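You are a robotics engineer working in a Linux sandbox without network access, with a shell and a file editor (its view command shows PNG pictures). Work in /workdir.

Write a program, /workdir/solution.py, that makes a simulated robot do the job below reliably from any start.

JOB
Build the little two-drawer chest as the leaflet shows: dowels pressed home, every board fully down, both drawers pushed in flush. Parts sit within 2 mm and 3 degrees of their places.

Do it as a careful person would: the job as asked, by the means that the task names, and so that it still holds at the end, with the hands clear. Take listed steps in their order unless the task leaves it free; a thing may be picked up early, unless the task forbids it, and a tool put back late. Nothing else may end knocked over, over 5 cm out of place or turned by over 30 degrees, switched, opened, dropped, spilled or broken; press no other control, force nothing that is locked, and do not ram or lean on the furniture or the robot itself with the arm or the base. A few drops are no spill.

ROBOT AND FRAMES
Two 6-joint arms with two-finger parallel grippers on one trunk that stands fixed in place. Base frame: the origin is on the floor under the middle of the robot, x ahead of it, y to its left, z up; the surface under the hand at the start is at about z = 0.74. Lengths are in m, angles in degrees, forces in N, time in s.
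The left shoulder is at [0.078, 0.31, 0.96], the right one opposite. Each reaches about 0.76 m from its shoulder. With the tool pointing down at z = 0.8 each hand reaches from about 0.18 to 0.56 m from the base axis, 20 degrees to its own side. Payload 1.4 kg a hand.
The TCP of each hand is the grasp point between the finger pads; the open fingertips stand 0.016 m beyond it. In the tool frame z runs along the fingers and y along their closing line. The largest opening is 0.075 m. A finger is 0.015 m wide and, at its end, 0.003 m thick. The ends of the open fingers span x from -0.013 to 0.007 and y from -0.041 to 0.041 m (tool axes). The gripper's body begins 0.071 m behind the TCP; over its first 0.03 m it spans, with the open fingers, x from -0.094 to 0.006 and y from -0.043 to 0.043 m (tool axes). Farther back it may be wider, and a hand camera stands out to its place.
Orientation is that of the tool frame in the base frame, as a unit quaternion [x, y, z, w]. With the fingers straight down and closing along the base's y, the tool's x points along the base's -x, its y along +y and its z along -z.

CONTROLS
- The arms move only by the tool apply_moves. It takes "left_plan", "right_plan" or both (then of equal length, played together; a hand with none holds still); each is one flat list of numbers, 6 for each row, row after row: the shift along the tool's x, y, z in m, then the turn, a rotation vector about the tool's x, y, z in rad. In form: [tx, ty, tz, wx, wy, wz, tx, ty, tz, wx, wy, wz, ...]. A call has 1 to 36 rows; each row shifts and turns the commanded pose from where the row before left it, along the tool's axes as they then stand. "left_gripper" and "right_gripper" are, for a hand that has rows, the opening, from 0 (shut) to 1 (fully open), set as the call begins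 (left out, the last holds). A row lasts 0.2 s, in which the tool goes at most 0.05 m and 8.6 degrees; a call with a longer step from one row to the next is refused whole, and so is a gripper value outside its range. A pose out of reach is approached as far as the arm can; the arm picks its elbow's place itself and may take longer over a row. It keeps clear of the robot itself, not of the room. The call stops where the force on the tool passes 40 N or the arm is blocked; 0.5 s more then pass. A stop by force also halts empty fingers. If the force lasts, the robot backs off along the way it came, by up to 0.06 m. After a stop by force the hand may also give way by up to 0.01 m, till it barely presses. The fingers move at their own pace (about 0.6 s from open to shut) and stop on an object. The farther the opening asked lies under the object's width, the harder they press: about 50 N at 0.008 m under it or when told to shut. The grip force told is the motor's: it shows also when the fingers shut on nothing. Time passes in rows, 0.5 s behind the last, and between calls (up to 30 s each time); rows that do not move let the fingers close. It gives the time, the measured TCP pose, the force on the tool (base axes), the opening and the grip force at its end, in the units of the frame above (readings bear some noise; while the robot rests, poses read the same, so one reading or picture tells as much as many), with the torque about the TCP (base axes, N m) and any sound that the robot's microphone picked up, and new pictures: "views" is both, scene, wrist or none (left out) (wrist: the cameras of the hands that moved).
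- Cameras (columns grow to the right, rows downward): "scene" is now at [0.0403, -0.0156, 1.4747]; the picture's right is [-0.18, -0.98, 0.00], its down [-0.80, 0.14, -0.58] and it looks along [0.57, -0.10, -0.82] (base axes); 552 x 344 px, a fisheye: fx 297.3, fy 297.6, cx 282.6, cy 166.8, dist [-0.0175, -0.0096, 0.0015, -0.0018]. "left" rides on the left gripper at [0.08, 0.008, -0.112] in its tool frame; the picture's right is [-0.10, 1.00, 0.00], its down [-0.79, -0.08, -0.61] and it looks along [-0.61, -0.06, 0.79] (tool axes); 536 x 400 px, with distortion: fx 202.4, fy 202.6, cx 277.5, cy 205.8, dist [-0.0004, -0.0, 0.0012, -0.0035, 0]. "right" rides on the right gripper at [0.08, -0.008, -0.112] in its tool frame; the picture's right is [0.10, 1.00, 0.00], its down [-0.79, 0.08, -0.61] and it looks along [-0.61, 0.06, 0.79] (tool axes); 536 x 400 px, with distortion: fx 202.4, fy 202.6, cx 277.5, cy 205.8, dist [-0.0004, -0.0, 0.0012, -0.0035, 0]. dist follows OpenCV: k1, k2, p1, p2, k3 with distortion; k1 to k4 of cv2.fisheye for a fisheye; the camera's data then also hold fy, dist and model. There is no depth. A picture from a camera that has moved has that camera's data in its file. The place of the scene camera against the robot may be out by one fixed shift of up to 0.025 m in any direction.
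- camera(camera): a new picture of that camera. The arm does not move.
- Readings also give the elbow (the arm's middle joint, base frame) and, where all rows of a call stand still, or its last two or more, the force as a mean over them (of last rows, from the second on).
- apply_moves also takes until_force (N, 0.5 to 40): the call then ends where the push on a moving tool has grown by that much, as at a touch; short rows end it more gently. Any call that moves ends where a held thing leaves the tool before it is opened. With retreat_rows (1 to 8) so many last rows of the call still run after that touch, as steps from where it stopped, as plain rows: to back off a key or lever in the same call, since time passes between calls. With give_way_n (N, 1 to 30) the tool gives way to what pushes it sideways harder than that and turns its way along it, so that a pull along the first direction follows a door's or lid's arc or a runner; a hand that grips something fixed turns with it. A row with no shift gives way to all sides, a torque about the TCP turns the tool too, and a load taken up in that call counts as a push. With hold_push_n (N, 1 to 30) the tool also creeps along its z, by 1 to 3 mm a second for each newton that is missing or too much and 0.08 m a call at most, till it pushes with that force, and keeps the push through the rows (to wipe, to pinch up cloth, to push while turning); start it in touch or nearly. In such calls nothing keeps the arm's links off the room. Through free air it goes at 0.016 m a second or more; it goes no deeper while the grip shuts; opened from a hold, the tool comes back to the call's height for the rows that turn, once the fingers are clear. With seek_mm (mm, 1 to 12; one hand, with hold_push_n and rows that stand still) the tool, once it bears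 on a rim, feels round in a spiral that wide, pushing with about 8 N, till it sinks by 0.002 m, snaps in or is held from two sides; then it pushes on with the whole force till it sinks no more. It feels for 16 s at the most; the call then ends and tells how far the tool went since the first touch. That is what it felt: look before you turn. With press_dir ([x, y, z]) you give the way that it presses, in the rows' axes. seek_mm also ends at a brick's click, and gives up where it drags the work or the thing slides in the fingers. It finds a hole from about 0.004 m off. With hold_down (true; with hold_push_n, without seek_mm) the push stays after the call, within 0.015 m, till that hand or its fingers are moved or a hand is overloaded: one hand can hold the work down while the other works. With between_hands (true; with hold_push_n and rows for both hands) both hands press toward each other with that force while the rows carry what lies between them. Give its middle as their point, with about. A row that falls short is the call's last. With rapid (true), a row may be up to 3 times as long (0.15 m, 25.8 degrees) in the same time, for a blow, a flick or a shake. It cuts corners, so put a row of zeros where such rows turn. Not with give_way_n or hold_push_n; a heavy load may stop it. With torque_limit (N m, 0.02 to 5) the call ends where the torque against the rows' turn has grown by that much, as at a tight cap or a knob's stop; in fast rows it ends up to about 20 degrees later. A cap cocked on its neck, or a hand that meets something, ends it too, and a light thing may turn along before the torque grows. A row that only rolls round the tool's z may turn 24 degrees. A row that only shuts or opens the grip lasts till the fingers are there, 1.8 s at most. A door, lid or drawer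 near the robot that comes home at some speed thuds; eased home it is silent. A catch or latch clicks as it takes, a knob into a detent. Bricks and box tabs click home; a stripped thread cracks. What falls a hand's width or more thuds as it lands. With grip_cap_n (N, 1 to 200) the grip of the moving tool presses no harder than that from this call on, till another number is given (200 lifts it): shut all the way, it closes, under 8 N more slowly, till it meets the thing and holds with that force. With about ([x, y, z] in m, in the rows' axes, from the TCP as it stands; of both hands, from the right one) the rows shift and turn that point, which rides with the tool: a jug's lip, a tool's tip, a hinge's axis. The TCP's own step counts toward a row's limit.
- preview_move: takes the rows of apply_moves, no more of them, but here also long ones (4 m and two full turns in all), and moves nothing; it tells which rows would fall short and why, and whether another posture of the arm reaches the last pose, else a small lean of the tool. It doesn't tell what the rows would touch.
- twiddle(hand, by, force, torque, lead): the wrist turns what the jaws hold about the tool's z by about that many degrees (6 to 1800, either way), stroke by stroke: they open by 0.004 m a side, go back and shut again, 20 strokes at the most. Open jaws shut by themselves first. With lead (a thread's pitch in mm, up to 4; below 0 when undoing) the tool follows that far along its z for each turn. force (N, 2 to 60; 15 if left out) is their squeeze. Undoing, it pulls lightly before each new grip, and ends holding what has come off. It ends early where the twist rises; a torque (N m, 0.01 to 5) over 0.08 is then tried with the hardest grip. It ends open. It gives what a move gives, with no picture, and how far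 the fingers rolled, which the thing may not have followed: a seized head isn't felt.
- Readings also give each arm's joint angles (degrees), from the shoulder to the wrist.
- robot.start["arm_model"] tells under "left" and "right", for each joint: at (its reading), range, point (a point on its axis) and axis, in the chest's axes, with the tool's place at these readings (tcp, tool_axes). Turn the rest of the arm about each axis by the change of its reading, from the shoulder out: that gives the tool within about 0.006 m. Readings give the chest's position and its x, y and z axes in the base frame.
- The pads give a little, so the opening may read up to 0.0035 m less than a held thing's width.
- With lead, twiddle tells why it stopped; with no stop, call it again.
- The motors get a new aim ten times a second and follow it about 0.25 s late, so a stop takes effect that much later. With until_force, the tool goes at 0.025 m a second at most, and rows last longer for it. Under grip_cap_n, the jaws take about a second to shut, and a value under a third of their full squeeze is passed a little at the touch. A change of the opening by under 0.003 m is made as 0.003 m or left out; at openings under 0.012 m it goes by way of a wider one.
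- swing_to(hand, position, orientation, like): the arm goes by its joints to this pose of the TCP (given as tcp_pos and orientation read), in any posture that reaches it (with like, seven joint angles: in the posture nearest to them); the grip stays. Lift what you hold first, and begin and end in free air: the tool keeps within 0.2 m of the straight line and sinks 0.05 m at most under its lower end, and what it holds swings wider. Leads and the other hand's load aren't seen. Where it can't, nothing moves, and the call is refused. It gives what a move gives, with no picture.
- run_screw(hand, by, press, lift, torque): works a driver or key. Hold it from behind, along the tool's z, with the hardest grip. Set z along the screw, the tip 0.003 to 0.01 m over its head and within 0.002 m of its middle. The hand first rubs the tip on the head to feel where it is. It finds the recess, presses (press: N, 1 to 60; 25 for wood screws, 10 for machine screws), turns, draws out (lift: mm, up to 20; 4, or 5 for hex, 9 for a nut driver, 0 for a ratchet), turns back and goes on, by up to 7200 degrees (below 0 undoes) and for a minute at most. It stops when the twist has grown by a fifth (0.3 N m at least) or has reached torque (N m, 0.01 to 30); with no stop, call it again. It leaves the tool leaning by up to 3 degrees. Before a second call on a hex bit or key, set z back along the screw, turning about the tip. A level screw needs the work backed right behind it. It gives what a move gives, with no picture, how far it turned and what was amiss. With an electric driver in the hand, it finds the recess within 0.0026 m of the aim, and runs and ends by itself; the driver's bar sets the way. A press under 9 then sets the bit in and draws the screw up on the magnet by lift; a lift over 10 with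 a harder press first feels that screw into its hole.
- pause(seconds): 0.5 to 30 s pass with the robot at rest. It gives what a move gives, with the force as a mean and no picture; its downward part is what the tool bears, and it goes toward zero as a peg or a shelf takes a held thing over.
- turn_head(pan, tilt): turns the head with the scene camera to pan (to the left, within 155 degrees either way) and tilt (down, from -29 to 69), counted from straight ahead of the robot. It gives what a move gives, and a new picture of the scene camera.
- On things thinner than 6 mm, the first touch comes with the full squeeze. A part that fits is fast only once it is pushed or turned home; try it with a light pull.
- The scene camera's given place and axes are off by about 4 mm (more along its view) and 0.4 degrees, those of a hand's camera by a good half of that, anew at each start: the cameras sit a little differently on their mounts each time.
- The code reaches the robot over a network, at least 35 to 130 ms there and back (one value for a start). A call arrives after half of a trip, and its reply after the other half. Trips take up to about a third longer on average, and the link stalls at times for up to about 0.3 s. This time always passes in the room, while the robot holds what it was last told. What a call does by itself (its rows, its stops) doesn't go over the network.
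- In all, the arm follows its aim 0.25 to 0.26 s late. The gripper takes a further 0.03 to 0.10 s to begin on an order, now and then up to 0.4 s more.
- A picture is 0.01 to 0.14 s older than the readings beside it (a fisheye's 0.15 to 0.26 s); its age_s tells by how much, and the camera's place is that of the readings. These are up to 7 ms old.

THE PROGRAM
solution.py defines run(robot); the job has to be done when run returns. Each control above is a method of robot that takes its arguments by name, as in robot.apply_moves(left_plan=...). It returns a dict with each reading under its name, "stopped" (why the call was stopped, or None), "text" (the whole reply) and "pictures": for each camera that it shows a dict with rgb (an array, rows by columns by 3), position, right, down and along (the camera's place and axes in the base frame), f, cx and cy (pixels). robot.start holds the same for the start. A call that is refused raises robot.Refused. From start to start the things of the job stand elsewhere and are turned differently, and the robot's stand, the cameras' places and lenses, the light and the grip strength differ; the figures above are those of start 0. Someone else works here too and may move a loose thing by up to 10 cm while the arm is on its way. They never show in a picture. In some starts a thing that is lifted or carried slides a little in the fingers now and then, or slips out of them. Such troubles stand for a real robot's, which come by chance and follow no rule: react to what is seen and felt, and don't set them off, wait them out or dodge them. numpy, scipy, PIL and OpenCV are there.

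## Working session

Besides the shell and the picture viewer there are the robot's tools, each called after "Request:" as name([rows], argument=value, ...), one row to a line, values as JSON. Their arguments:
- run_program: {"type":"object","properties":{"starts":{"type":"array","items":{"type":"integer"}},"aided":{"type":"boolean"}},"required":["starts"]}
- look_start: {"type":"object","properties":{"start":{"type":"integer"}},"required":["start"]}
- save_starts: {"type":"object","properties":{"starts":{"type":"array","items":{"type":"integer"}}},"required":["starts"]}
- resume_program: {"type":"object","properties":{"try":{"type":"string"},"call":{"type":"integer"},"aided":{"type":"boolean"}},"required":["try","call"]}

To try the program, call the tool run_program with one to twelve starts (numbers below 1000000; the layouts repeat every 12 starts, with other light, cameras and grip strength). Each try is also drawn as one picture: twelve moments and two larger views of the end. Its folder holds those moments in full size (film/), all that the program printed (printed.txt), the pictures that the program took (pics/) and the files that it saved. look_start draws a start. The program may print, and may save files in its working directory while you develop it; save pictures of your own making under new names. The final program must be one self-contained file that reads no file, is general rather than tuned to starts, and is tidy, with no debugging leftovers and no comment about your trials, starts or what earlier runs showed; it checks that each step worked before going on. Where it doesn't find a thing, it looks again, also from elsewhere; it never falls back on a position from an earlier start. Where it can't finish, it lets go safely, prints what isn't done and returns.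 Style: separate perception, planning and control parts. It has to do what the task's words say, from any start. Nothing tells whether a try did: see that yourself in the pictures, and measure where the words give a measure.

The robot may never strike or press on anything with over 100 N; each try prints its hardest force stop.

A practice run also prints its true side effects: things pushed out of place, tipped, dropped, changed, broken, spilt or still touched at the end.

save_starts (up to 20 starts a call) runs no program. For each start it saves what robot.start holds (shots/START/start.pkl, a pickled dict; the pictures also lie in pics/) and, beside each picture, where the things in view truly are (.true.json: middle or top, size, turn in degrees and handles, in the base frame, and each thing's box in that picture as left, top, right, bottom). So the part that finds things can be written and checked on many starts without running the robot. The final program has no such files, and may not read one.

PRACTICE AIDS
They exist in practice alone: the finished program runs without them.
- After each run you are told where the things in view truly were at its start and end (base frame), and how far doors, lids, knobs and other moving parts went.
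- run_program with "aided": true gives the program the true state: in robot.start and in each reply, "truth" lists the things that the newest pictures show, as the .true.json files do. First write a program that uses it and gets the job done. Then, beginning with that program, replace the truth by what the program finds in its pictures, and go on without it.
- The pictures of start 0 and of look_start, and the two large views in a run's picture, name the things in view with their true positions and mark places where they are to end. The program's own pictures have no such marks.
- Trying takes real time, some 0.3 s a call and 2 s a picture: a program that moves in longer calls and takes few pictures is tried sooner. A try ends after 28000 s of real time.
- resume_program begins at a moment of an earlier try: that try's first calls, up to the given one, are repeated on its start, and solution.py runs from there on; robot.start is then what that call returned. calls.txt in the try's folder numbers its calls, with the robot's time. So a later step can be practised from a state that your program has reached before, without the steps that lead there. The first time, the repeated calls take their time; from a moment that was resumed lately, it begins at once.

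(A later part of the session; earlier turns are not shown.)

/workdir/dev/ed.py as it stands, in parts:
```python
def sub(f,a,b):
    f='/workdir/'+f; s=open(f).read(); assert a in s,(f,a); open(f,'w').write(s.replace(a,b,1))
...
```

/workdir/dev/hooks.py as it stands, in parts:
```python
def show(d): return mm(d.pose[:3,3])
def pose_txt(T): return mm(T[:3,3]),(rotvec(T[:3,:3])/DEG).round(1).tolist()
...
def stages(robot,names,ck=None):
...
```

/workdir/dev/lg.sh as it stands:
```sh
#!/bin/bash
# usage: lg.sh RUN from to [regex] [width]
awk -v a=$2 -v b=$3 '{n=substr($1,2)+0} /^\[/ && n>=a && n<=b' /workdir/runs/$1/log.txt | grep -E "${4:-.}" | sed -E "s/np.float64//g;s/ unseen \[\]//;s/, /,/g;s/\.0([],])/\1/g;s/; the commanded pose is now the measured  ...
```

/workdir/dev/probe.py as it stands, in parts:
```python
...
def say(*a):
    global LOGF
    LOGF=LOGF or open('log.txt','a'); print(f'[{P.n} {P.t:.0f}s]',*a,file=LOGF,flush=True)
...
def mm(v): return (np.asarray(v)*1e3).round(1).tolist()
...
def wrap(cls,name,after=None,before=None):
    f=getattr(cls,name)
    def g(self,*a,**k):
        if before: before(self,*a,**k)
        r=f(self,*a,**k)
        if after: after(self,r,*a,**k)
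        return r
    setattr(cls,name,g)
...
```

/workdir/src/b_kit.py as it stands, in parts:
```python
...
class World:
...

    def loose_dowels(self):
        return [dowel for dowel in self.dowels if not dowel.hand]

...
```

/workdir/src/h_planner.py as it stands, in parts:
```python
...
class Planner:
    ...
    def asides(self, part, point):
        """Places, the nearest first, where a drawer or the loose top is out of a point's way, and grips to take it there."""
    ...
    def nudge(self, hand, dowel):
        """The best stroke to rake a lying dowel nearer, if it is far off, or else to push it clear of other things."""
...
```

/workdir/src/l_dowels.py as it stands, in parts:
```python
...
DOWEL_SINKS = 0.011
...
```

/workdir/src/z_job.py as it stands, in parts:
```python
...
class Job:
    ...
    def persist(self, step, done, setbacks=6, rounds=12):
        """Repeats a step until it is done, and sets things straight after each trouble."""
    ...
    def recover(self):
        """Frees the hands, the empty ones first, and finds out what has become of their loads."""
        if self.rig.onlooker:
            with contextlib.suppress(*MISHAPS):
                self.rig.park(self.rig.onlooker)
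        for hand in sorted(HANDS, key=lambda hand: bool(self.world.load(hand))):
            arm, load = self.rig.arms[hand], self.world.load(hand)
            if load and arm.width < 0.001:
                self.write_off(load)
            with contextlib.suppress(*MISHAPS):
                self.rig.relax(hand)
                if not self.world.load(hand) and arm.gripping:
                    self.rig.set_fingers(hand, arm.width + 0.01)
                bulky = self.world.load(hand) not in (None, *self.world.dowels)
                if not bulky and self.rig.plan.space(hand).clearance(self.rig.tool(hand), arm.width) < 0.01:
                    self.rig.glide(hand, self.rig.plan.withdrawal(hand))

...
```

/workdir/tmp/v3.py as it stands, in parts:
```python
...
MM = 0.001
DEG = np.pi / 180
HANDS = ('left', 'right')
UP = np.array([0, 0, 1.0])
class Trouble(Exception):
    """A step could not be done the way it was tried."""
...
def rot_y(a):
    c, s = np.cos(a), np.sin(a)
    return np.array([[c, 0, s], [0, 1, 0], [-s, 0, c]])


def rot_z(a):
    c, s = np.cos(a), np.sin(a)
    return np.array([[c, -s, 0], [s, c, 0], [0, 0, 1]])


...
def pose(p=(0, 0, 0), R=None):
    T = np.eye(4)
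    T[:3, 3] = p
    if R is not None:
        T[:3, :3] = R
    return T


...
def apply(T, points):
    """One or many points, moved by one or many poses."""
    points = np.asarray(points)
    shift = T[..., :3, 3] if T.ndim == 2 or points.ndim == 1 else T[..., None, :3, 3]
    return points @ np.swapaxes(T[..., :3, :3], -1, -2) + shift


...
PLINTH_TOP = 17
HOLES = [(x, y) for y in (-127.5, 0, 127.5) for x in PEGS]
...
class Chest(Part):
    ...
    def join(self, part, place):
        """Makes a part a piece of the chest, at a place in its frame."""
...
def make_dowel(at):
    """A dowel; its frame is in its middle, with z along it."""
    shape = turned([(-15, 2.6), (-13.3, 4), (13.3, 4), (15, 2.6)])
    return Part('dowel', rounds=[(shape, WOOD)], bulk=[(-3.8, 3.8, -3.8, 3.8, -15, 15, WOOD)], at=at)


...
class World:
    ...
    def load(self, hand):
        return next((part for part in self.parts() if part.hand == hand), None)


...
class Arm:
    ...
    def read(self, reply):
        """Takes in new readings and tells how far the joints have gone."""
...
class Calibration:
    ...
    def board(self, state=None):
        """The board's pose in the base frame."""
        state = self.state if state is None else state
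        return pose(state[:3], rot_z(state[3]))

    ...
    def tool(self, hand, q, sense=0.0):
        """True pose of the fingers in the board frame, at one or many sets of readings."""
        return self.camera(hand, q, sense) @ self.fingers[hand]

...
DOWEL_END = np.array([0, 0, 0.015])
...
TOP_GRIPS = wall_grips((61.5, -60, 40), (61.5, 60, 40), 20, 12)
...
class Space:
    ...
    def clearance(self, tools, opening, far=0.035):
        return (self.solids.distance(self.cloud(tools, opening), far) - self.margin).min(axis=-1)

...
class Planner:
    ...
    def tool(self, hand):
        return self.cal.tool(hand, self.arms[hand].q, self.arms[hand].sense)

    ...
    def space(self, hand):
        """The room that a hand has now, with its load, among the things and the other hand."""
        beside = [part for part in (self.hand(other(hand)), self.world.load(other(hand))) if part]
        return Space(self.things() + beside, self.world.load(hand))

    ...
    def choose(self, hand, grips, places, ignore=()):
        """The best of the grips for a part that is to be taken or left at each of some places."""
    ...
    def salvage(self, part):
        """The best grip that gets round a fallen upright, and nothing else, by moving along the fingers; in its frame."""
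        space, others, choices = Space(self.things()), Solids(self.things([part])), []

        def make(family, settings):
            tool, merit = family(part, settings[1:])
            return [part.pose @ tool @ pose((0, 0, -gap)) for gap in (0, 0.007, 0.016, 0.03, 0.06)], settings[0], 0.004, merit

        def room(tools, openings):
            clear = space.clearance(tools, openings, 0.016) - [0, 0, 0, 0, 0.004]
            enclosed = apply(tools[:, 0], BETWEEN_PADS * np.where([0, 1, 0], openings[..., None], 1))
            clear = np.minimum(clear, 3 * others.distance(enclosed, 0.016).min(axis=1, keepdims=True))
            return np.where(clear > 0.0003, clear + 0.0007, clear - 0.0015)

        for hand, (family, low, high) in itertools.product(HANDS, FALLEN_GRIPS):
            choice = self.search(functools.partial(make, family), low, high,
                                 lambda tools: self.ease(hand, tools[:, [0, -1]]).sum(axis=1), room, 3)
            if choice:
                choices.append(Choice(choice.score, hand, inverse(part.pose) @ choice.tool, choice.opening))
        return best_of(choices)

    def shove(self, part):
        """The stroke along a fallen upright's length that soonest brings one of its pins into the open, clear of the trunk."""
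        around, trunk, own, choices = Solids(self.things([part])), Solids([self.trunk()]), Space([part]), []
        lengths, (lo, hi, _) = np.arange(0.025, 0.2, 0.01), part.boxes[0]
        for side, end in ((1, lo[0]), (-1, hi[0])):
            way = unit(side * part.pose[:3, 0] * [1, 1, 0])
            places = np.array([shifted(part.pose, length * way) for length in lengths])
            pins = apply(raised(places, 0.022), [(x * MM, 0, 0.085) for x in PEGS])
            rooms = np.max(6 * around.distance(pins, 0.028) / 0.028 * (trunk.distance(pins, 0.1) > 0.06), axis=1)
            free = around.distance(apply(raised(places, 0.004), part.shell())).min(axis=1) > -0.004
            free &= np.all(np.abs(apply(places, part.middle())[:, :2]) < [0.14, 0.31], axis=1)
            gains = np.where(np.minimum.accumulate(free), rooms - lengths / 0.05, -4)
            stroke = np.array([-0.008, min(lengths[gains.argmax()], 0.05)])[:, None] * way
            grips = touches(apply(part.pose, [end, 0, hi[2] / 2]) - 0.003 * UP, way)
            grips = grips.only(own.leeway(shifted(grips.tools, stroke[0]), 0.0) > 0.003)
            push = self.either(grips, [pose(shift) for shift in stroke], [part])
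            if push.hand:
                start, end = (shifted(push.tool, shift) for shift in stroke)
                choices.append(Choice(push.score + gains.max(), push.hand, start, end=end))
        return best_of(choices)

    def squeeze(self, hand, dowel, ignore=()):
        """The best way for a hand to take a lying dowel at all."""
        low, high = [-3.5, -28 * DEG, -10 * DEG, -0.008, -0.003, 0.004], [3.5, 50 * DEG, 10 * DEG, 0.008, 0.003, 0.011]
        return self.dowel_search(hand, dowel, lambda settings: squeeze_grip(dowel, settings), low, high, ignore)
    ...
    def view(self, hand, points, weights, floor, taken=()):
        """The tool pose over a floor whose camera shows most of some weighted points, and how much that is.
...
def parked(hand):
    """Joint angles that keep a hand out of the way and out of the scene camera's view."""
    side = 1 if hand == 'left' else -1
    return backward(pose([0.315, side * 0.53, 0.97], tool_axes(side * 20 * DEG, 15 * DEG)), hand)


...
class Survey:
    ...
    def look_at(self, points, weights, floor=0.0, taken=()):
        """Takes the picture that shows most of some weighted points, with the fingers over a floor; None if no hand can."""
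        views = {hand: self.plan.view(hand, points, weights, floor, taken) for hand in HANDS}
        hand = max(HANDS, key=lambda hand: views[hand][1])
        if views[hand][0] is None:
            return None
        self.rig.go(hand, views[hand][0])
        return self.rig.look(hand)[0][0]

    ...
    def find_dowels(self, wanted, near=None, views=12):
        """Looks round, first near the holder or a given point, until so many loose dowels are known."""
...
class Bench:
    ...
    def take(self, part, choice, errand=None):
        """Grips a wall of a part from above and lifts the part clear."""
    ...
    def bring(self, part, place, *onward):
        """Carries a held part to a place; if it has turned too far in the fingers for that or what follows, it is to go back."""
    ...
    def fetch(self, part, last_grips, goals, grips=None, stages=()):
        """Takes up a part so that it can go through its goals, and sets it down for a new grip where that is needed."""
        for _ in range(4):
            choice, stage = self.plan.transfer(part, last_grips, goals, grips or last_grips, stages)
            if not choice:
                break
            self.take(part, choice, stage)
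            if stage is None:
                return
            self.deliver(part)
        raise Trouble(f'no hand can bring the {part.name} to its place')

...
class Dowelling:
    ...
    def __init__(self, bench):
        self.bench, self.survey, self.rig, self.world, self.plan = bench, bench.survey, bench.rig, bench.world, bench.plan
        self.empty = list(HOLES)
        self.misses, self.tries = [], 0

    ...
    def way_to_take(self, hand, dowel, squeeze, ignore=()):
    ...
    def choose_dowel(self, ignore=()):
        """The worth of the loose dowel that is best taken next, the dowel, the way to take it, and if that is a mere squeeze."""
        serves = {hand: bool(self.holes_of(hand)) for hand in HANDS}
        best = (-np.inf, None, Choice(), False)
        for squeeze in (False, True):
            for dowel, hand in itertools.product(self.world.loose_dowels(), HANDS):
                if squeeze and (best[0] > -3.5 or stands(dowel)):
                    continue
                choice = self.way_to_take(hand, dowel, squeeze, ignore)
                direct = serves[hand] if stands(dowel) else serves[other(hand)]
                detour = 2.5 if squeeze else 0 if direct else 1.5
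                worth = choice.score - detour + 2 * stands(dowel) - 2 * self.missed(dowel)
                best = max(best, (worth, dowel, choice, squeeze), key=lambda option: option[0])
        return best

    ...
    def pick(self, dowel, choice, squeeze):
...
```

View /tmp/b.png

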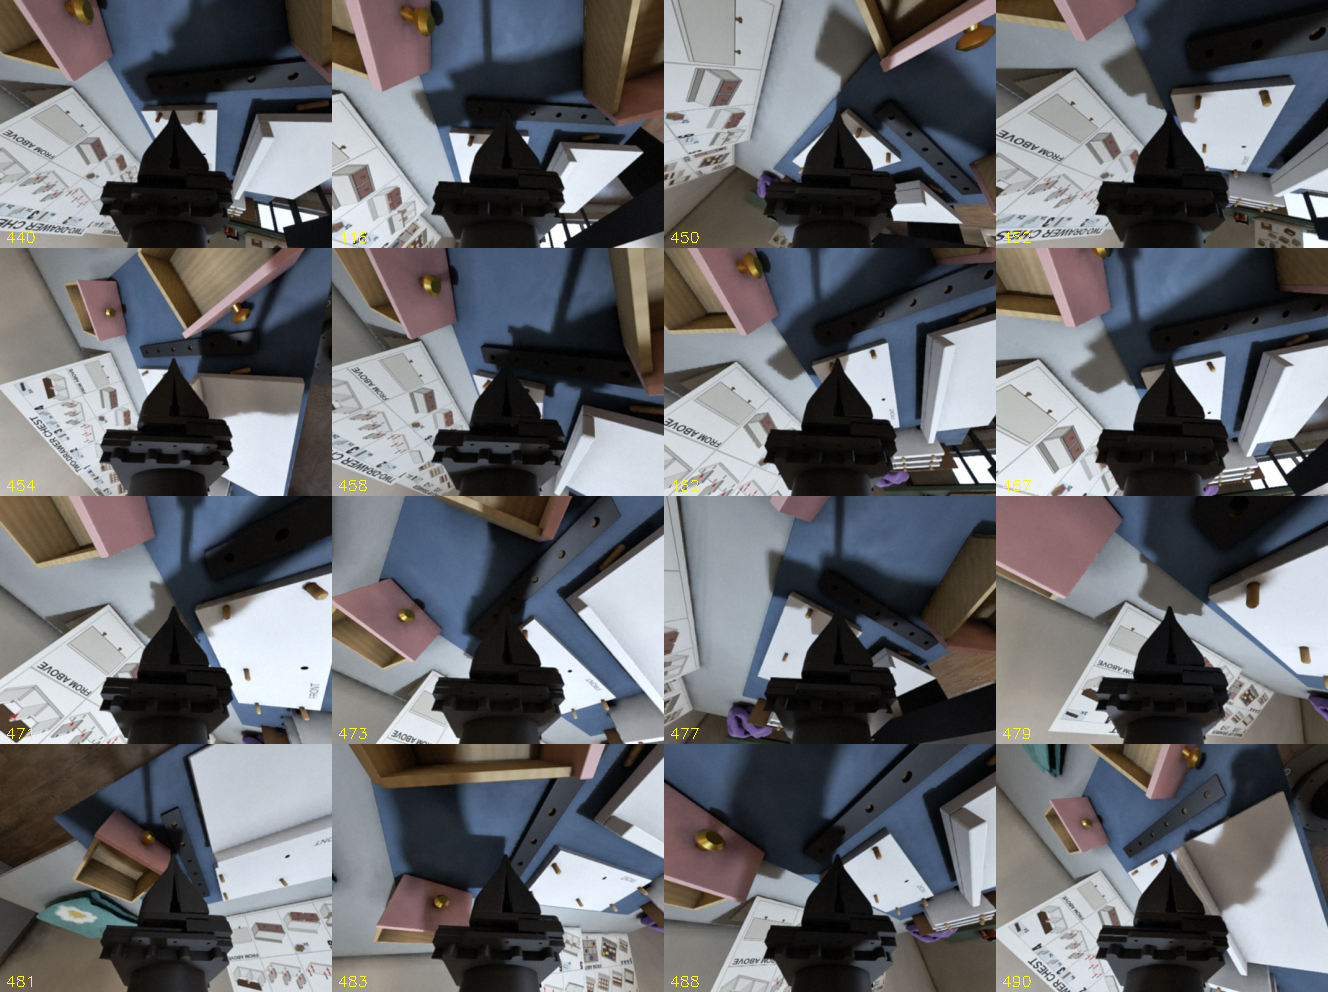

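View /tmp/a.png

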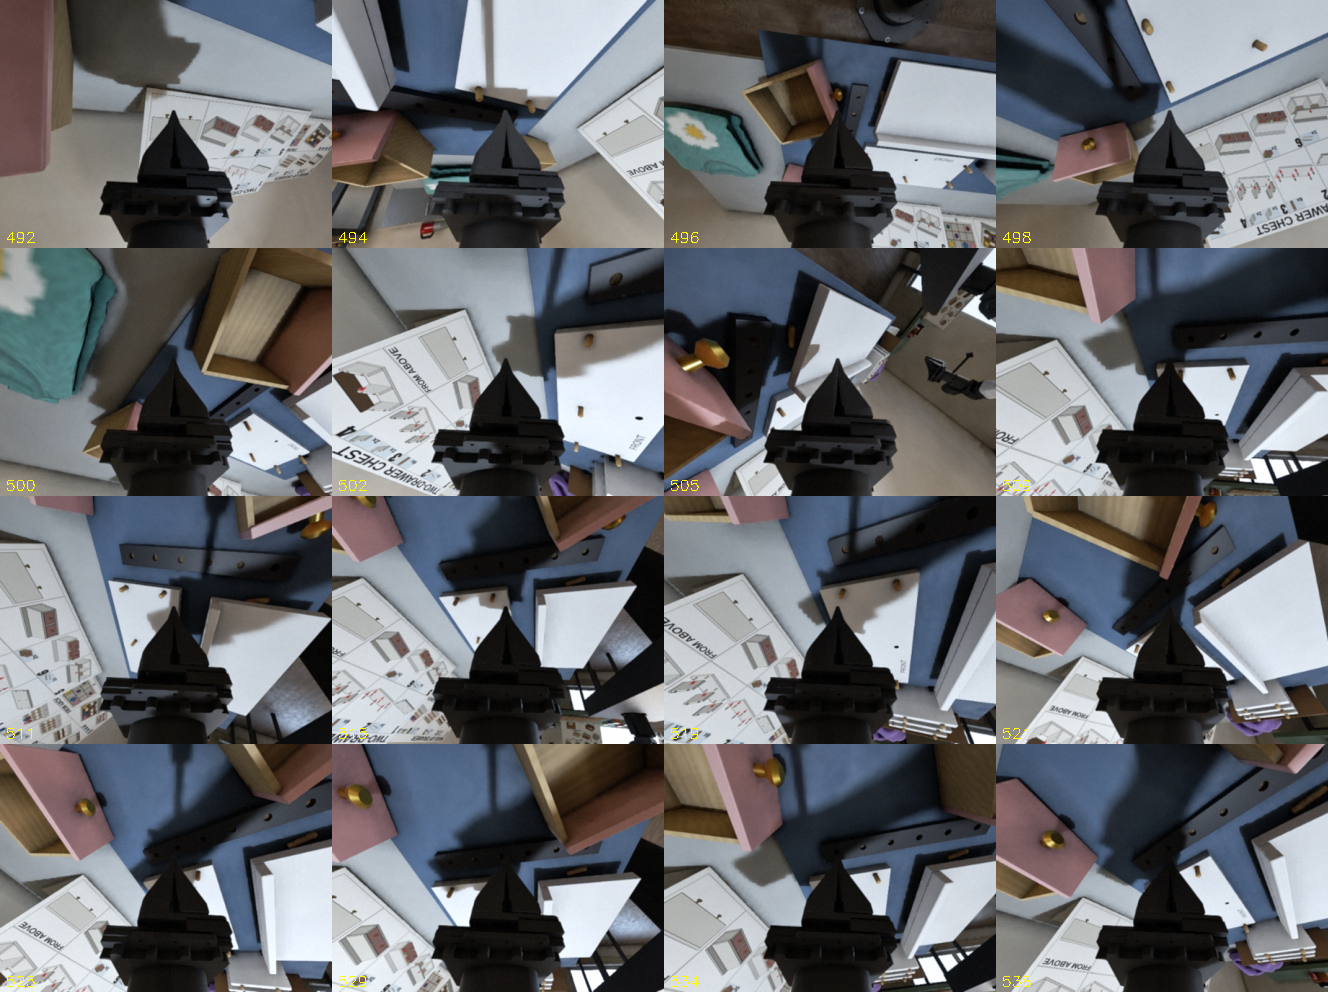

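```bash
cd /workdir; cat dev/env.py | head -30; cat > /tmp/g4.py <<'E'
__name__='x'; exec(open('/tmp/k1.py').read())
job=load('051_start238/set_dowels'); w=job.world; dw=job.dowelling; plan=job.rig.plan
print(mm(job.rig.cal.board()[:3,3]), pose_txt(w.top.pose), [pose_txt(d.pose) for d in w.drawers])
def drawer(cx,cy,yaw):
    R=rot_z((yaw+90)*DEG); return pose(np.array([cx,cy,0])-R@[0.0493,0,0],R)
w.top.pose=pose((-0.1,0,0.025))
w.drawers[0].pose=drawer(-0.079,-0.273,-155); w.drawers[1].pose=drawer(0.198,-0.293,-106)
for h in HANDS: job.rig.arms[h].q=job.rig.arms[h].command=parked(h)
dw.empty=[HOLES[2]] ; print(HOLES)
for x,y,a in ((-0.098,-0.130,15),(-0.098,-0.120,15),(-0.098,-0.135,5),(-0.07,-0.125,0),(-0.13,-0.11,30),(-0.1,-0.09,0)):
    d=make_dowel(pose((x,y,0.004),rot_z(a*DEG)@rot_y(np.pi/2))); w.dowels=[d]
    worth,_,choice,sq=dw.choose_dowel(); better,_,free,sq=dw.choose_dowel([w.top])
    print((x,y,a),'worth',round(worth,1),'without top',round(better,1),free.hand,sq, 'nudges',[round(plan.nudge(h,d).score,1) for h in HANDS])
    here=w.top.pose
    for place,ch in plan.asides(w.top,d.pose[:3,3]):
        w.top.pose=place; print('   ',mm(place[:2,3]),ch.hand,round(ch.score,1),'take',round(dw.way_to_take(free.hand,d,sq).score,1) if free else None,round(free.score,1),'worth',round(dw.choose_dowel()[0],1),[round(plan.nudge(h,d).score,1) for h in HANDS]); w.top.pose=here
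E
time python3 /tmp/g4.py; sed -n 150,200p src/h_planner.py
```

```text
import glob as _g
for _f in sorted(_g.glob('/workdir/src/[a-z]_*.py'))+['/workdir/dev/dbg.py']: exec(compile(open(_f).read(),_f,'exec'))
def offline():
    g=globals(); exec(open('/workdir/dev/probe.py').read(),g); import types
    g['P']=types.SimpleNamespace(n=0,t=0,truth=[]); m=types.ModuleType('<run_path>'); m.__dict__.update(g); sys.modules['<run_path>']=m
            ways.append([start, *a, np.clip(via, JOINT_LOW, JOINT_HIGH), *b[::-1], goal])
        asides = np.clip(self.random.normal(start, 9 * DEG, (100, 6)), JOINT_LOW, JOINT_HIGH)
        sideways = [[start, aside, *b[::-1], goal] for aside, b in zip(asides, itertools.cycle(ups[1]))]
        best = self.freest(hand, ways, opening) or self.freest(hand, sideways, opening)
        if best is None:
            raise Trouble(f'the {hand} hand finds no free way')
        return best

    def freest(self, hand, ways, opening):
        """Of some ways between the same joint angles, the one that is best by length and clearance; None if none is free."""
        start, goal, space = ways[0][0], ways[0][-1], self.space(hand)
        ends = space.clearance(self.cal.tool(hand, np.array([start, goal])), opening).min() - 0.001
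        apart = min(self.apart(hand, [start, goal]) - 0.002, 0)
        levers = np.array([0.4, 0.4, 0.35, 0.25, 0.18, 0.12])
        lengths = [np.linalg.norm(np.diff(way, axis=0) * levers, axis=1) for way in ways]
        best, lowest = None, np.inf
        for i in np.argsort([length.sum() for length in lengths]):
            if lengths[i].sum() < lowest and np.all(np.isfinite(ways[i])):
                path = np.vstack([start] + [np.linspace(a, b, int(length / 0.015) + 2)[1:]
                                            for a, b, length in zip(ways[i], ways[i][1:], lengths[i])])
                clear = space.clearance(self.cal.tool(hand, path), opening)
                cost = lengths[i].sum() * (1 + 25 * np.mean(np.square(np.maximum(1 - clear / 0.025, 0))))
                cost += 1000 * max(min(ends, 0.004) - clear.min(), 0) + 60 * max(min(ends, 0.015) - clear.min(), 0)
                if clear.min() > min(ends, 0.001) and cost < lowest and self.apart(hand, path[::2]) > apart:
                    best, lowest = (path, clear), cost
        return best

    def choose(self, hand, grips, places, ignore=()):
        """The best of the grips for a part that is to be taken or left at each of some places."""
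        tools = np.array(places)[:, None] @ grips.tools
        scores = grips.merits + self.ease(hand, tools).sum(axis=0)
        space, best = Space(self.things(ignore)), Choice()
        order = np.argsort(-scores)
        for batch in np.array_split(order, len(order) // 12 + 1):
            if len(batch) and scores[batch[0]] > max(best.score, -14):
                rated = scores[batch] + safety(space.leeway(tools[:, batch], grips.opening).min(axis=0))
                best = best_of([best, Choice(rated.max(), hand, grips.tools[batch[rated.argmax()]], grips.opening, grips.width)])
        return best

    def leeway(self, choice, ignore=()):
        return Space(self.things(ignore)).leeway(choice.tool, choice.opening)

    def either(self, grips, places, ignore=()):
        return best_of([self.choose(hand, grips, places, ignore) for hand in HANDS])

    def vacant(self, part, places):
        """Those of some places where a part would stand free."""
        around, shell = Solids(self.things([part])), part.shell()
        return (place for place in places if around.distance(apply(raised(place, 0.003), shell), 0.01, 4).min() > 0.008)

    def asides(self, part, point):Traceback (most recent call last):
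  File "/tmp/g4.py", line 3, in <module>
    print(mm(job.rig.cal.board()[:3,3]), pose_txt(w.top.pose), [pose_txt(d.pose) for d in w.drawers])
                                         ^^^^^^^^
NameError: name 'pose_txt' is not defined

real	0m0.686s
user	0m0.667s
sys	0m0.098s
```

```bash
cd /workdir; sed -i "1a pose_txt=lambda T:(mm(T[:3,3]),round(heading(T)/DEG))" /tmp/g4.py; time python3 /tmp/g4.py; grep -n "RAILS" src/*.py; grep -n "TOP_GRIPS =" -B2 -A4 src/g_grips.py
```

```text
[413.6, -52.8, 749.5] ([-99.0, 29.0, 25.2], 0) [([-121.3, -258.3, -0.1], -68), ([75.0, -251.0, -0.0], -62)]
[(-42, -127.5), (30, -127.5), (-42, 0), (30, 0), (-42, 127.5), (30, 127.5)]
(-0.098, -0.13, 15) worth -37.6 without top -2.6 right False nudges [np.float64(-73.6), np.float64(-33.8)]
    [-100.0, 30.0] left -0.2 take -23.8 -1.2 worth -3.7 [np.float64(-14.7), np.float64(-10.5)]
    [-130.0, 30.0] left -0.2 take -23.0 -1.2 worth -4.9 [np.float64(-13.9), np.float64(-10.6)]
    [-100.0, -20.0] left -0.2 take -138.2 -1.2 worth -93.0 [np.float64(-134.4), np.float64(-88.9)]
    [-130.0, 10.0] left -0.2 take -69.8 -1.2 worth -24.2 [np.float64(-50.2), np.float64(-15.1)]
    [-130.0, -10.0] left -0.2 take -111.9 -1.2 worth -55.9 [np.float64(-103.3), np.float64(-67.6)]
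    [-100.0, -40.0] left -0.2 take -160.8 -1.2 worth -140.3 [np.float64(-153.0), np.float64(-138.6)]
    [-130.0, -30.0] left -0.2 take -114.6 -1.2 worth -81.8 [np.float64(-120.5), np.float64(-111.3)]
    [-130.0, -50.0] left -0.2 take -114.6 -1.2 worth -116.1 [np.float64(-155.3), np.float64(-119.1)]
(-0.098, -0.12, 15) worth -63.5 without top -2.6 right False nudges [np.float64(-98.4), np.float64(-66.4)]
    [-100.0, 30.0] left -0.2 take -52.7 -1.2 worth -6.3 [np.float64(-14.6), np.float64(-7.8)]
    [-100.0, -20.0] left -0.2 take -157.3 -1.2 worth -122.8 [np.float64(-125.9), np.float64(-116.5)]
    [-130.0, 30.0] left -0.2 take -46.3 -1.2 worth -7.1 [np.float64(-11.8), np.float64(-7.4)]
    [-130.0, 0.0] left -0.2 take -111.9 -1.2 worth -57.1 [np.float64(-104.4), np.float64(-66.4)]
    [-130.0, -20.0] left -0.2 take -114.6 -1.2 worth -83.4 [np.float64(-119.4), np.float64(-112.5)]
    [-100.0, -40.0] left -0.2 take -160.8 -1.2 worth -142.7 [np.float64(-153.5), np.float64(-152.6)]
    [-130.0, -40.0] left -0.2 take -114.6 -1.2 worth -116.1 [np.float64(-153.5), np.float64(-119.0)]
(-0.098, -0.135, 5) worth -26.8 without top -2.6 right False nudges [np.float64(-64.5), np.float64(-19.5)]
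    [-100.0, 30.0] left -0.2 take -1.6 -1.2 worth -3.0 [np.float64(-13.8), np.float64(-12.9)]
    [-130.0, 30.0] left -0.2 take -7.1 -1.2 worth -3.5 [np.float64(-13.8), np.float64(-12.9)]
    [-100.0, -20.0] left -0.2 take -119.6 -1.2 worth -74.4 [np.float64(-117.0), np.float64(-76.3)]
    [-130.0, 10.0] left -0.2 take -52.2 -1.2 worth -18.8 [np.float64(-28.9), np.float64(-8.8)]
    [-130.0, -10.0] left -0.2 take -109.5 -1.2 worth -45.9 [np.float64(-91.3), np.float64(-52.6)]
    [-100.0, -40.0] left -0.2 take -160.8 -1.2 worth -130.9 [np.float64(-142.2), np.float64(-132.4)]
    [-130.0, -30.0] left -0.2 take -110.5 -1.2 worth -78.2 [np.float64(-116.7), np.float64(-104.6)]
    [-130.0, -50.0] left -0.2 take -110.5 -1.2 worth -112.0 [np.float64(-147.8), np.float64(-118.2)]
(-0.07, -0.125, 0) worth -45.9 without top -2.6 right False nudges [np.float64(-99.2), np.float64(-49.8)]
    [-100.0, 30.0] left -0.2 take -22.7 -1.2 worth -4.8 [np.float64(-15.5), np.float64(-5.8)]
    [-130.0, 30.0] left -0.2 take -21.8 -1.2 worth -4.2 [np.float64(-21.9), np.float64(-5.6)]
    [-100.0, -20.0] left -0.2 take -110.4 -1.2 worth -77.3 [np.float64(-119.7), np.float64(-102.8)]
    [-130.0, 0.0] left -0.2 take -24.4 -1.2 worth -8.7 [np.float64(-67.3), np.float64(-34.4)]
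    [-130.0, -20.0] left -0.2 take -24.4 -1.2 worth -25.9 [np.float64(-90.1), np.float64(-47.8)]
    [-100.0, -40.0] left -0.2 take -110.4 -1.2 worth -111.9 [np.float64(-151.0), np.float64(-124.5)]
    [-130.0, -40.0] left -0.2 take -24.4 -1.2 worth -25.9 [np.float64(-90.2), np.float64(-51.6)]
(-0.13, -0.11, 30) worth -79.5 without top -0.6 left False nudges [np.float64(-96.2), np.float64(-88.5)]
    [-100.0, -20.0] left -0.2 take -114.3 -0.6 worth -112.9 [np.float64(-144.5), np.float64(-123.5)]
    [-100.0, 20.0] left -0.2 take -78.2 -0.6 worth -36.2 [np.float64(-68.6), np.float64(-33.8)]
    [-130.0, 0.0] left -0.2 take -114.9 -0.6 worth -100.7 [np.float64(-105.9), np.float64(-90.4)]
    [-130.0, -20.0] left -0.2 take -160.5 -0.6 worth -142.1 [np.float64(-152.7), np.float64(-140.1)]
    [-130.0, 20.0] left -0.2 take -80.5 -0.6 worth -36.8 [np.float64(-67.3), np.float64(-35.9)]
    [-100.0, -40.0] left -0.2 take -131.4 -0.6 worth -124.3 [np.float64(-137.5), np.float64(-125.3)]
    [-130.0, -40.0] left -0.2 take -160.5 -0.6 worth -151.2 [np.float64(-152.6), np.float64(-152.6)]
(-0.1, -0.09, 0) worth -141.4 without top -3.1 left True nudges [np.float64(-138.6), np.float64(-137.2)]
    [-100.0, -20.0] left -0.2 take -152.4 -0.6 worth -149.9 [np.float64(-152.6), np.float64(-152.6)]
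    [-100.0, 20.0] left -0.2 take -95.9 -0.6 worth -94.8 [np.float64(-99.2), np.float64(-91.4)]
    [-130.0, 0.0] left -0.2 take -107.3 -0.6 worth -105.8 [np.float64(-134.5), np.float64(-125.1)]
    [-130.0, -20.0] left -0.2 take -121.3 -0.6 worth -111.9 [np.float64(-152.6), np.float64(-127.2)]
    [-130.0, 20.0] left -0.2 take -83.6 -0.6 worth -70.4 [np.float64(-97.3), np.float64(-92.6)]
    [-100.0, -40.0] left -0.2 take -154.7 -0.6 worth -152.6 [np.float64(-152.6), np.float64(-152.6)]
    [-130.0, -40.0] left -0.2 take -121.2 -0.6 worth -111.9 [np.float64(-152.6), np.float64(-126.5)]
src/b_kit.py:78:RAILS = (-150, -50)
src/b_kit.py:83:    rails = [(*RAILS, y - 6, y + 6, 0, 25, BLACK) for y in (-70, 70)]
src/h_planner.py:405:        for spots in (on_top[on_top[:, 0] > RAILS[0] * MM], anywhere):
src/n_drawers.py:31:        rail, side = (RAILS[1] * MM - self.chest.pose[0, 3] - CHEST_FRONT + DRAWER_REAR[0]) / MM, np.sign(bay)
199-                (pin_grip, [0.014, -1, -3.5, -0.7, 0.006, 0.004], [0.024, 1, 3.5, 2.1, 0.01, 0.007])]
200-BACK_GRIPS = wall_grips((-100, 0, 73), (100, 0, 73), 18, 3, tilts=(-12, 0, 12, 20, 28, 34, 40))
201:TOP_GRIPS = wall_grips((61.5, -60, 40), (61.5, 60, 40), 20, 12)
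202-FRONT_GRIPS = wall_grips((4, -25, 73), (4, 25, 73), 18, 8)
203-DRAWER_GRIPS = (FRONT_GRIPS + wall_grips((116.2, -25, 63), (116.2, 25, 63), 18, 5)
204-                + wall_grips((35, -52.6, 63), (85, -52.6, 63), 18, 5) + wall_grips((35, 52.6, 63), (85, 52.6, 63), 18, 5))
205-KNOB_GRIPS = Grips(0.028, [(pose((-0.016, 0, 0.039), tool_axes(0, tilt * DEG)) @ pose((0.004, 0, -0.009)), 0)
real	1m7.686s
user	1m8.635s
sys	0m2.546s
```

```bash
cd /workdir; sed -n 1,125p src/h_planner.py; grep -n "def view" -A32 src/h_planner.py
```

```text
# ======================================================================================
# Planning: room to move, routes, grasps, meetings of the hands, and views
# ======================================================================================

class Space:
    """Tells how far a hand, with what it carries, stays from some obstacles."""

    PATCHES = [surface(lo, hi, min(0.005 + 0.2 * (TIP - hi[2]), 0.017)) for lo, hi, _ in make_hand('', 0, None).boxes]
    HAND = np.vstack(PATCHES)
    # How each of these points moves as the hand opens.
    OPENS = np.vstack([np.tile([0, np.sign(patch[:, 1].mean().round(6)) / 2, 0], (len(patch), 1)) for patch in PATCHES])

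    def __init__(self, obstacles, load=None):
        self.solids = Solids(obstacles)
        self.points, self.opens = self.HAND, self.OPENS
        self.margin = 0.03 * (TIP - self.HAND[:, 2])
        if load:
            carried = apply(load.grip, load.shell())
            self.points, self.opens = np.vstack([self.points, carried]), np.vstack([self.opens, 0 * carried])
            self.margin = np.r_[self.margin, np.zeros(len(carried))]

    def cloud(self, tools, opening):
        return apply(tools, self.points + np.asarray(opening)[..., None, None] * self.opens)

    def clearance(self, tools, opening, far=0.035):
        return (self.solids.distance(self.cloud(tools, opening), far) - self.margin).min(axis=-1)

    def leeway(self, tools, opening):
        """How far off sideways a hand may be when it comes down to these poses."""
        clouds = [self.cloud(raised(tools, up), opening) - self.margin[:, None] * UP for up in (0, 0.025)]
        return np.min([(self.solids.distance(cloud, 0.01, 8) - self.margin / 2).min(axis=-1) for cloud in clouds], axis=0)


def safety(leeway):
    """A score for the room to be off: 0 if ample, less if tight, falling fast once there is none."""
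    return np.interp(leeway / MM, [-100, -2, 0, 1, 2, 3, 4], [-300, -16, -8, -4.5, -2, -0.6, 0])


def comfort(q):
    """A score for joint angles: 0 well inside their limits, less near them or at full stretch, minus infinity beyond."""
    room, stretch = joint_room(q), np.maximum(55 - q[..., 2] / DEG, 0)
    return np.where(room > 0, 3 * np.sqrt(np.clip(room / (12 * DEG), 0, 1)) - 3 - 0.03 * stretch, -np.inf)


class Choice:
    """A chosen way to hold something, or a stroke with its end; the tool's pose is in the frame of the grips it came from."""

    def __init__(self, score=-np.inf, hand=None, tool=None, opening=0.0, width=0.0, end=None):
        self.score, self.hand, self.tool, self.opening, self.width, self.end = score, hand, tool, opening, width, end

    def __bool__(self):
        return bool(self.score > -14)


def best_of(choices):
    return max(choices, key=lambda choice: choice.score, default=Choice())


def other(hand):
    return HANDS[1 - HANDS.index(hand)]


def drawer_places(spacing, turns):
    """Poses at which a drawer rests safely on the board."""
    return [pose((x, y, 0), rot_z(turn)) @ pose((-0.055, 0, 0)) for turn in turns
            for x in np.arange(-0.15, 0.151, spacing) for y in np.arange(-0.324, 0.325, spacing)]


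class Planner:
    def __init__(self, world, cal, arms, lenses):
        self.world, self.cal, self.arms, self.lenses = world, cal, arms, lenses
        self.random = np.random.default_rng(0)

    def tool(self, hand):
        return self.cal.tool(hand, self.arms[hand].q, self.arms[hand].sense)

    def hand(self, hand):
        return make_hand(hand, self.arms[hand].width, self.tool(hand))

    def trunk(self):
        return make_trunk(inverse(self.cal.board()))

    def things(self, ignore=()):
        """The room, the robot's trunk, and all that stands on the table."""
        return [part for part in [self.world.room, self.trunk(), *self.world.parts()] if not part.hand and part not in ignore]

    def space(self, hand):
        """The room that a hand has now, with its load, among the things and the other hand."""
        beside = [part for part in (self.hand(other(hand)), self.world.load(other(hand))) if part]
        return Space(self.things() + beside, self.world.load(hand))

    def near(self, hand, tool):
        """Whether the other arm is near a pose of this hand, or near its way there."""
        way = np.linspace(self.tool(hand)[:3, 3], tool[:3, 3], 6)
        return (np.linalg.norm((way - self.tool(other(hand))[:3, 3])[:, :2], axis=1).min() < 0.3
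                or self.apart(hand, np.linspace(self.arms[hand].q, self.cal.joints(hand, tool), 4)) < 0.06)

    def apart(self, hand, joints, beside=None):
        """The least room between the arms while one goes through some joint angles, and the other stays or does so too."""
        others = [skeleton(q, other(hand)) for q in ([self.arms[other(hand)].q] if beside is None else beside)]
        return min(elbow_room(one, another) for one in (skeleton(q, hand) for q in joints) for another in others)

    def between(self, giver, giving, takings):
        """The room between the arms with one hand at a pose and the other at each of some."""
        return self.apart(giver, [self.cal.joints(giver, giving)], self.cal.joints(other(giver), np.array(takings)))

    def hides(self, hand, tools, part, ignore=()):
        """Whether other things hide a part from a hand's camera, a little above some poses."""
        eyes, point = (raised(tools, 0.03) @ inverse(self.cal.fingers[hand]))[..., :3, 3], part.pose[:3, 3] + 0.003 * UP
        return Solids(self.things([part, *ignore])).cast(point, eyes - point)[0] < 1

    def withdrawal(self, hand):
        """A pose a few centimetres off to which a hand gets clear of everything by the freest way."""
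        tool = self.tool(hand)
        ways = unit([UP + back * -tool[:3, 2] + aside * tool[:3, 0] + 1e-3 for back in (0, 1, 4) for aside in (0, -1, 1, -3, 3)])
        tools = np.array([[shifted(tool, length * way) for way in ways] for length in (0.006, 0.018, 0.035)])
        clear = self.space(hand).clearance(tools, self.arms[hand].width, 0.02).sum(axis=0)
        return tools[-1, np.argmax(clear + 0.01 * ways[:, 2] + np.minimum(joint_room(self.cal.joints(hand, tools[-1])), 0))]

    def ease(self, hand, tools, rise=0.03):
        """The comfort of the joints at some tool poses and above them."""
        return np.minimum(comfort(self.cal.joints(hand, tools)), comfort(self.cal.joints(hand, raised(tools, rise))) + 1)

466:    def viewpoints(self, hand, points, weights, obstacles):
467-        """Free tool poses whose camera frames some weighted points, and the points' worth from there; the best come first."""
468-        count, base = 700, self.cal.board()
469-        aims = points[self.random.choice(len(points), count, p=weights / weights.sum())]
470-        draws = self.random.uniform([-70, -10, -100, 0.12], [70, 55, 100, 0.27], (count, 4))
471-        seat = inverse(self.cal.fingers[hand])
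472-        tools = []
473-        for aim, (swing, tilt, roll, distance) in zip(aims, draws):
474-            outward = aim - apply(inverse(base), SHOULDER[hand])
475-            R = tool_axes(np.arctan2(outward[1], outward[0]) + swing * DEG, tilt * DEG, roll * DEG)
476-            ray = unit([*self.random.uniform([-0.8, -0.6], [0.8, 0.6]), 1])
477-            tools.append(pose(aim - R @ apply(seat, distance * ray), R))
478-        tools = np.array(tools)
479-        joints = self.cal.joints(hand, tools)
480-        tools, joints = (values[joint_room(joints) > 3 * DEG] for values in (tools, joints))
481-        local = apply(inverse(tools @ seat), points)
482-        framed = np.all(np.abs(local[..., :2]) < [1.15, 0.85] * local[..., 2:], axis=-1)
483-        worth = framed * weights * np.minimum(1, 0.18 / np.maximum(np.linalg.norm(local, axis=-1), 0.01)) ** 2
484-        worth *= np.exp(-0.15 * np.linalg.norm(joints - self.arms[hand].q, axis=1))[:, None]
485-        space = Space(obstacles, self.world.load(hand))
486-        for i in np.argsort(-worth.sum(axis=1)):
487-            if space.clearance(tools[i], self.arms[hand].width) > 0.02:
488-                yield tools[i], worth[i]
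489-
490:    def view(self, hand, points, weights, floor, taken=()):
491-        """The tool pose over a floor whose camera shows most of some weighted points, and how much that is.
492-
493-        It differs from those of the pictures that have been taken.
494-        """
495-        best = None, 0
496-        options = (option for option in self.viewpoints(hand, points, weights, self.things()) if option[0][2, 3] > floor)
497-        for tool, worth in itertools.islice(options, 40):
498-            if worth.sum() <= best[1]:
499-                break
500-            eye = (tool @ inverse(self.cal.fingers[hand]))[:3, 3]
501-            solids = Solids(self.things()[1:] + [make_hand(hand, self.arms[hand].width, tool)])
502-            gain = worth[solids.cast(eye, points - eye)[0] > 0.98].sum()
503-            gain *= min([1] + [np.linalg.norm(picture.pose[:3, 3] - eye) / 0.16 for picture in taken])
504-            if gain > best[1]:
505-                best = tool, gain
506-        return best
507-
508-    def vantage(self, hand, part, way=()):
509-        """The tool pose whose camera best tells how a part stands to the chest, and the doubt that is left.
510-
511-        It keeps clear of the hand that holds the part, on their way through some places.
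512-        """
513-        tools = [place @ inverse(part.grip) for place in (part.pose, *way)] if part.hand else []
514-        tools += [raised(tool, 0.045) for tool in tools[-1:]]
515-        busy = [make_hand(part.hand, 0.03, tool) for tool in tools]
516-        joints = [q for q in (self.cal.joints(part.hand, tool) for tool in tools) if np.all(np.isfinite(q))]
517-        own, chest = (apply(thing.pose, thing.shell(0.04)) for thing in (part, self.world.chest))
518-        points = np.vstack([own, chest[np.argsort(Solids([part]).distance(chest, 0.2))[:len(own)]]])
519-        lens, best = copy.copy(self.lenses[hand]), (None, np.inf)
520-        obstacles = self.things() + busy + [part.at(place) for place in (part.pose, *way)]
521-        options = self.viewpoints(hand, points, np.ones(len(points)), obstacles)
522-        options = (tool for tool, _ in options if not joints or self.apart(hand, [self.cal.joints(hand, tool)], joints) > 0.03)
```

```bash
cd /workdir; sed -n 156,182p src/b_kit.py; cat > /tmp/e1.py <<'E'
exec(open('/workdir/dev/ed.py').read()); Z='src/z_job.py'
sub(B,"    def loose_dowels(self):",'''    def spare_hands(self):
        """The hands that hold nothing bigger than a dowel."""
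        return [hand for hand in HANDS if self.load(hand) in (None, *self.dowels)]

    def loose_dowels(self):''')
sub(Z,"""                bulky = self.world.load(hand) not in (None, *self.world.dowels)
                if not bulky and self.rig.plan.space(hand).clearance(self.rig.tool(hand), arm.width) < 0.01:
""","""                if hand in self.world.spare_hands() and self.rig.plan.space(hand).clearance(self.rig.tool(hand), arm.width) < 0.01:
""")
sub(J,"""        views = {hand: self.plan.view(hand, points, weights, floor, taken) for hand in HANDS}
        hand = max(HANDS, key=lambda hand: views[hand][1])
""","""        views = {hand: self.plan.view(hand, points, weights, floor, taken) for hand in self.world.spare_hands()}
        hand = max(views, key=lambda hand: views[hand][1])
""")
sub(L,"self.misses, self.tries = [], 0","self.misses, self.tries, self.dead_ends = [], 0, 0")
sub(L,"itertools.product(self.world.loose_dowels(), HANDS):\n                if squeeze","itertools.product(self.world.loose_dowels(), self.world.spare_hands()):\n                if squeeze")
sub(L,"""        if not choice:
            self.world.dowels = []
            raise Trouble('no loose dowel can be taken')
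        return self.pick(dowel, choice, squeeze)
""",'''        if choice:
            return self.pick(dowel, choice, squeeze)
        self.dead_ends += 1
        if self.dead_ends % 3 == 2:
            return self.reach_under()
        self.world.dowels = []
        raise Trouble('no loose dowel can be taken')

    def reach_under(self):
        """Holds the top up over the plinth, while the other hand looks where it lay and takes a dowel that has rolled there."""
        top, place = self.world.top, self.world.top.pose
        ends = apply(place, [(0, -0.1, 0), (0, 0.1, 0)])
        spots = [dowel.pose[:3, 3] for dowel in self.world.loose_dowels() if np.linalg.norm((dowel.pose - place)[:3, 3]) < 0.17]
        spot = (spots or ends)[0]
        hand, aside = ('left', 0.09) if spot[1] < place[1, 3] else ('right', -0.09)
        aloft = self.world.chest.pose @ pose((0, aside, 0.115))
        choice = self.plan.choose(hand, TOP_GRIPS, [place, aloft], [top])
        if not choice:
            raise Trouble('no hand can hold the top up')
        self.bench.take(top, choice, place)
        self.bench.bring(top, aloft)
        self.world.dowels = []
        self.survey.find_dowels(1, spot, 3)
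        _, dowel, choice, squeeze = self.choose_dowel()
        if not choice:
            raise Trouble('no dowel can be taken from under the top')
        self.pick(dowel, choice, squeeze)
''')
sub(L,"""        ends = apply(place, [(0, -0.1, 0), (0, 0.1, 0)])
""","")
sub(L,"spot = (spots or ends)[0]","spot = spots[0] if spots else apply(place, (0, -0.1, 0))")
E
python3 /tmp/e1.py; awk 'length>130' src/*.py; sed -n 395,400p runs/055_start1030/calls.txt; grep -n "turn_head" runs/055_start1030/calls.txt; grep -n "def resting_places" -A14 src/f_search.py
```

```text
class World:
    """What is known of the things on the table."""

    def __init__(self):
        self.room, self.board, self.chest = make_room(), make_board(), Chest()
        self.uprights = [make_upright(name) for name in UPRIGHTS]
        self.back, self.top = make_back(), make_top()
        self.drawers, self.dowels = [], []

    def parts(self):
        """The work board, and all that can move on it."""
        parts = [self.board, self.chest, *self.uprights, self.back, self.top, *self.drawers, *self.dowels]
        return [part for part in parts if not part.home]

    def besides(self, part):
        return [rest for rest in self.parts() if rest is not part]

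    def loose_dowels(self):
        return [dowel for dowel in self.dowels if not dowel.hand]

    def lost(self):
        return [part for part in self.parts() if part.lost and not part.hand]

    def load(self, hand):
        return next((part for part in self.parts() if part.hand == hand), None)
                if hand in self.world.spare_hands() and self.rig.plan.space(hand).clearance(self.rig.tool(hand), arm.width) < 0.01:
395 776.3 s turn_head
396 782.1 s apply_moves
397 782.9 s apply_moves
398 786.3 s apply_moves
399 787.4 s apply_moves
400 790.1 s apply_moves
2:2 2.9 s turn_head
56:56 116.5 s turn_head
395:395 776.3 s turn_head
106:def resting_places(parts, area, cell):
107-    """A grid of points where the middle of a lying dowel could be, and which of them are open to one."""
108-    points = field(cell, area)
109-    height, closed = np.full(points.shape[:-1], -1.0), np.zeros(points.shape[:-1], bool)
110-    for part in parts:
111-        local = apply(inverse(part.pose), points + [0, 0, part.pose[2, 3]])[..., :2]
112-        for lo, hi, _ in part.boxes + [box for box in part.bulk if box[2] == OTHER]:
113-            over = np.all((local >= lo[:2]) & (local <= hi[:2]), axis=-1)
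114-            height = np.where(over, np.maximum(height, part.pose[2, 3] + hi[2]), height)
115-            closed |= over & (part.name == 'drawer')
116-    points[..., 2] = np.maximum(height, TABLE * MM) + 0.0045
117-    return points, (height > -0.5) & (height < 0.045) & ~closed
118-
119-
120-def drawer_evidence(picture, area):
```

```bash
cd /workdir; python3 - <<'E'
exec(open('/workdir/dev/ed.py').read()); Z='src/z_job.py'
sub(Z,"""                if hand in self.world.spare_hands() and self.rig.plan.space(hand).clearance(self.rig.tool(hand), arm.width) < 0.01:
""","""                cramped = self.rig.plan.space(hand).clearance(self.rig.tool(hand), arm.width) < 0.01
                if cramped and hand in self.world.spare_hands():
""")
E
cat > dev/y11.py <<'E'
def prepare(j):
    j.dowelling.empty=[(-42,0)]
    for hole in HOLES:
        if hole!=(-42,0): j.world.chest.join(make_dowel(np.eye(4)),pose(np.array([*hole, PLINTH_TOP]) * MM + DOWEL_END - DOWEL_SINKS * UP))
wrap(Dowelling,'reach_under',before=lambda s:say('== reach_under',[show(d) for d in s.world.loose_dowels()]))
def run(robot): stages(robot,[prepare,lambda j:j.persist(j.dowelling.advance,lambda:not j.dowelling.empty,5,14)])
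E
dev/mk.sh dev/y11.py; grep -n "chest.join(dowel" src/l_dowels.py
```

```text
315:            chest.join(dowel, home)
```

Request:
resume_program(try="055_start1030", call=394, aided=true)

```text
start 1030: the program ran to its end; ended at 775 s after 0 calls; force stops 0; side effects: none; picture: runs/056_start1030/film.png
truly, at the start (base frame, m): chest plinth middle [0.585, -0.05, 0.757], turned -90.0 degrees; chest side middle [0.5, 0.229, 0.791], turned -90.0 degrees; chest partition middle [0.493, 0.135, 0.791], turned -90.0 degrees; chest side middle [0.5, 0.182, 0.791], turned -90.0 degrees; hardboard back middle [0.5, 0.272, 0.786], turned 0.0 degrees; chest top middle [0.4, -0.05, 0.794], turned -90.0 degrees; trinket drawer middle [0.397, -0.354, 0.785], turned -157.0 degrees; trinket drawer middle [0.687, -0.346, 0.785], turned -104.0 degrees; fluted dowel middle [0.416, -0.201, 0.753], turned -71.0 degrees; fluted dowel middle [0.44, -0.228, 0.767], turned -90.0 degrees; fluted dowel middle [0.557, -0.292, 0.753], turned -79.0 degrees; fluted dowel middle [0.707, -0.133, 0.744], turned -21.0 degrees; purple t-shirt middle [0.529, 0.457, 0.773], its own corners (two of the hem, then the upper outer ends) [[0.551, 0.401, 0.741], [0.504, 0.451, 0.741], [0.54, 0.563, 0.744], [0.565, 0.485, 0.741]], the middle of its top edge [0.559, 0.47, 0.802], 18% lying open; folded teal t-shirt middle [0.51, -0.583, 0.771], turned -89.0 degrees; folded teal t-shirt middle [0.518, -0.578, 0.75], turned -91.0 degrees
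truly, at the end (base frame, m): chest plinth middle [0.506, -0.05, 0.757], turned -90.0 degrees; chest side middle [0.421, 0.229, 0.791], turned -90.0 degrees; chest partition middle [0.415, 0.135, 0.791], turned -90.0 degrees; chest side middle [0.421, 0.182, 0.791], turned -90.0 degrees; hardboard back middle [0.421, 0.272, 0.786], turned 0.0 degrees; chest top middle [0.321, -0.05, 0.794], turned -90.0 degrees; trinket drawer middle [0.34, -0.323, 0.785], turned -155.0 degrees; trinket drawer middle [0.617, -0.345, 0.784], turned -107.0 degrees; fluted dowel middle [0.464, -0.178, 0.77], turned 162.0 degrees; fluted dowel middle [0.536, -0.178, 0.77], turned -45.0 degrees; fluted dowel middle [0.536, 0.077, 0.77], turned 87.0 degrees; fluted dowel middle [0.536, -0.05, 0.77], turned 6.0 degrees; folded teal t-shirt middle [0.51, -0.583, 0.771], turned -89.0 degrees; purple t-shirt middle [0.529, 0.457, 0.773], its own corners (two of the hem, then the upper outer ends) [[0.551, 0.401, 0.741], [0.504, 0.451, 0.741], [0.54, 0.563, 0.744], [0.565, 0.485, 0.741]], the middle of its top edge [0.559, 0.47, 0.802], 18% lying open; folded teal t-shirt middle [0.518, -0.578, 0.75], turned -91.0 degrees
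FAILED  le "solution.py", line 2044, in __init__
    lenses = {hand: Picture(robot.start['pictures'][hand], hand) for hand in HANDS}
                            ~~~~~~~~~~~~~~~~~~~~~~~^^^^^^
KeyError: 'left'

calls 0 t 775.2 cpu 0
```

```bash
cd /workdir; dev/lg.sh 056_start1030 0 990 '.' 170 | grep -v "settle\|glide" | sed -n 8,110p
```

```text
(no output)
```

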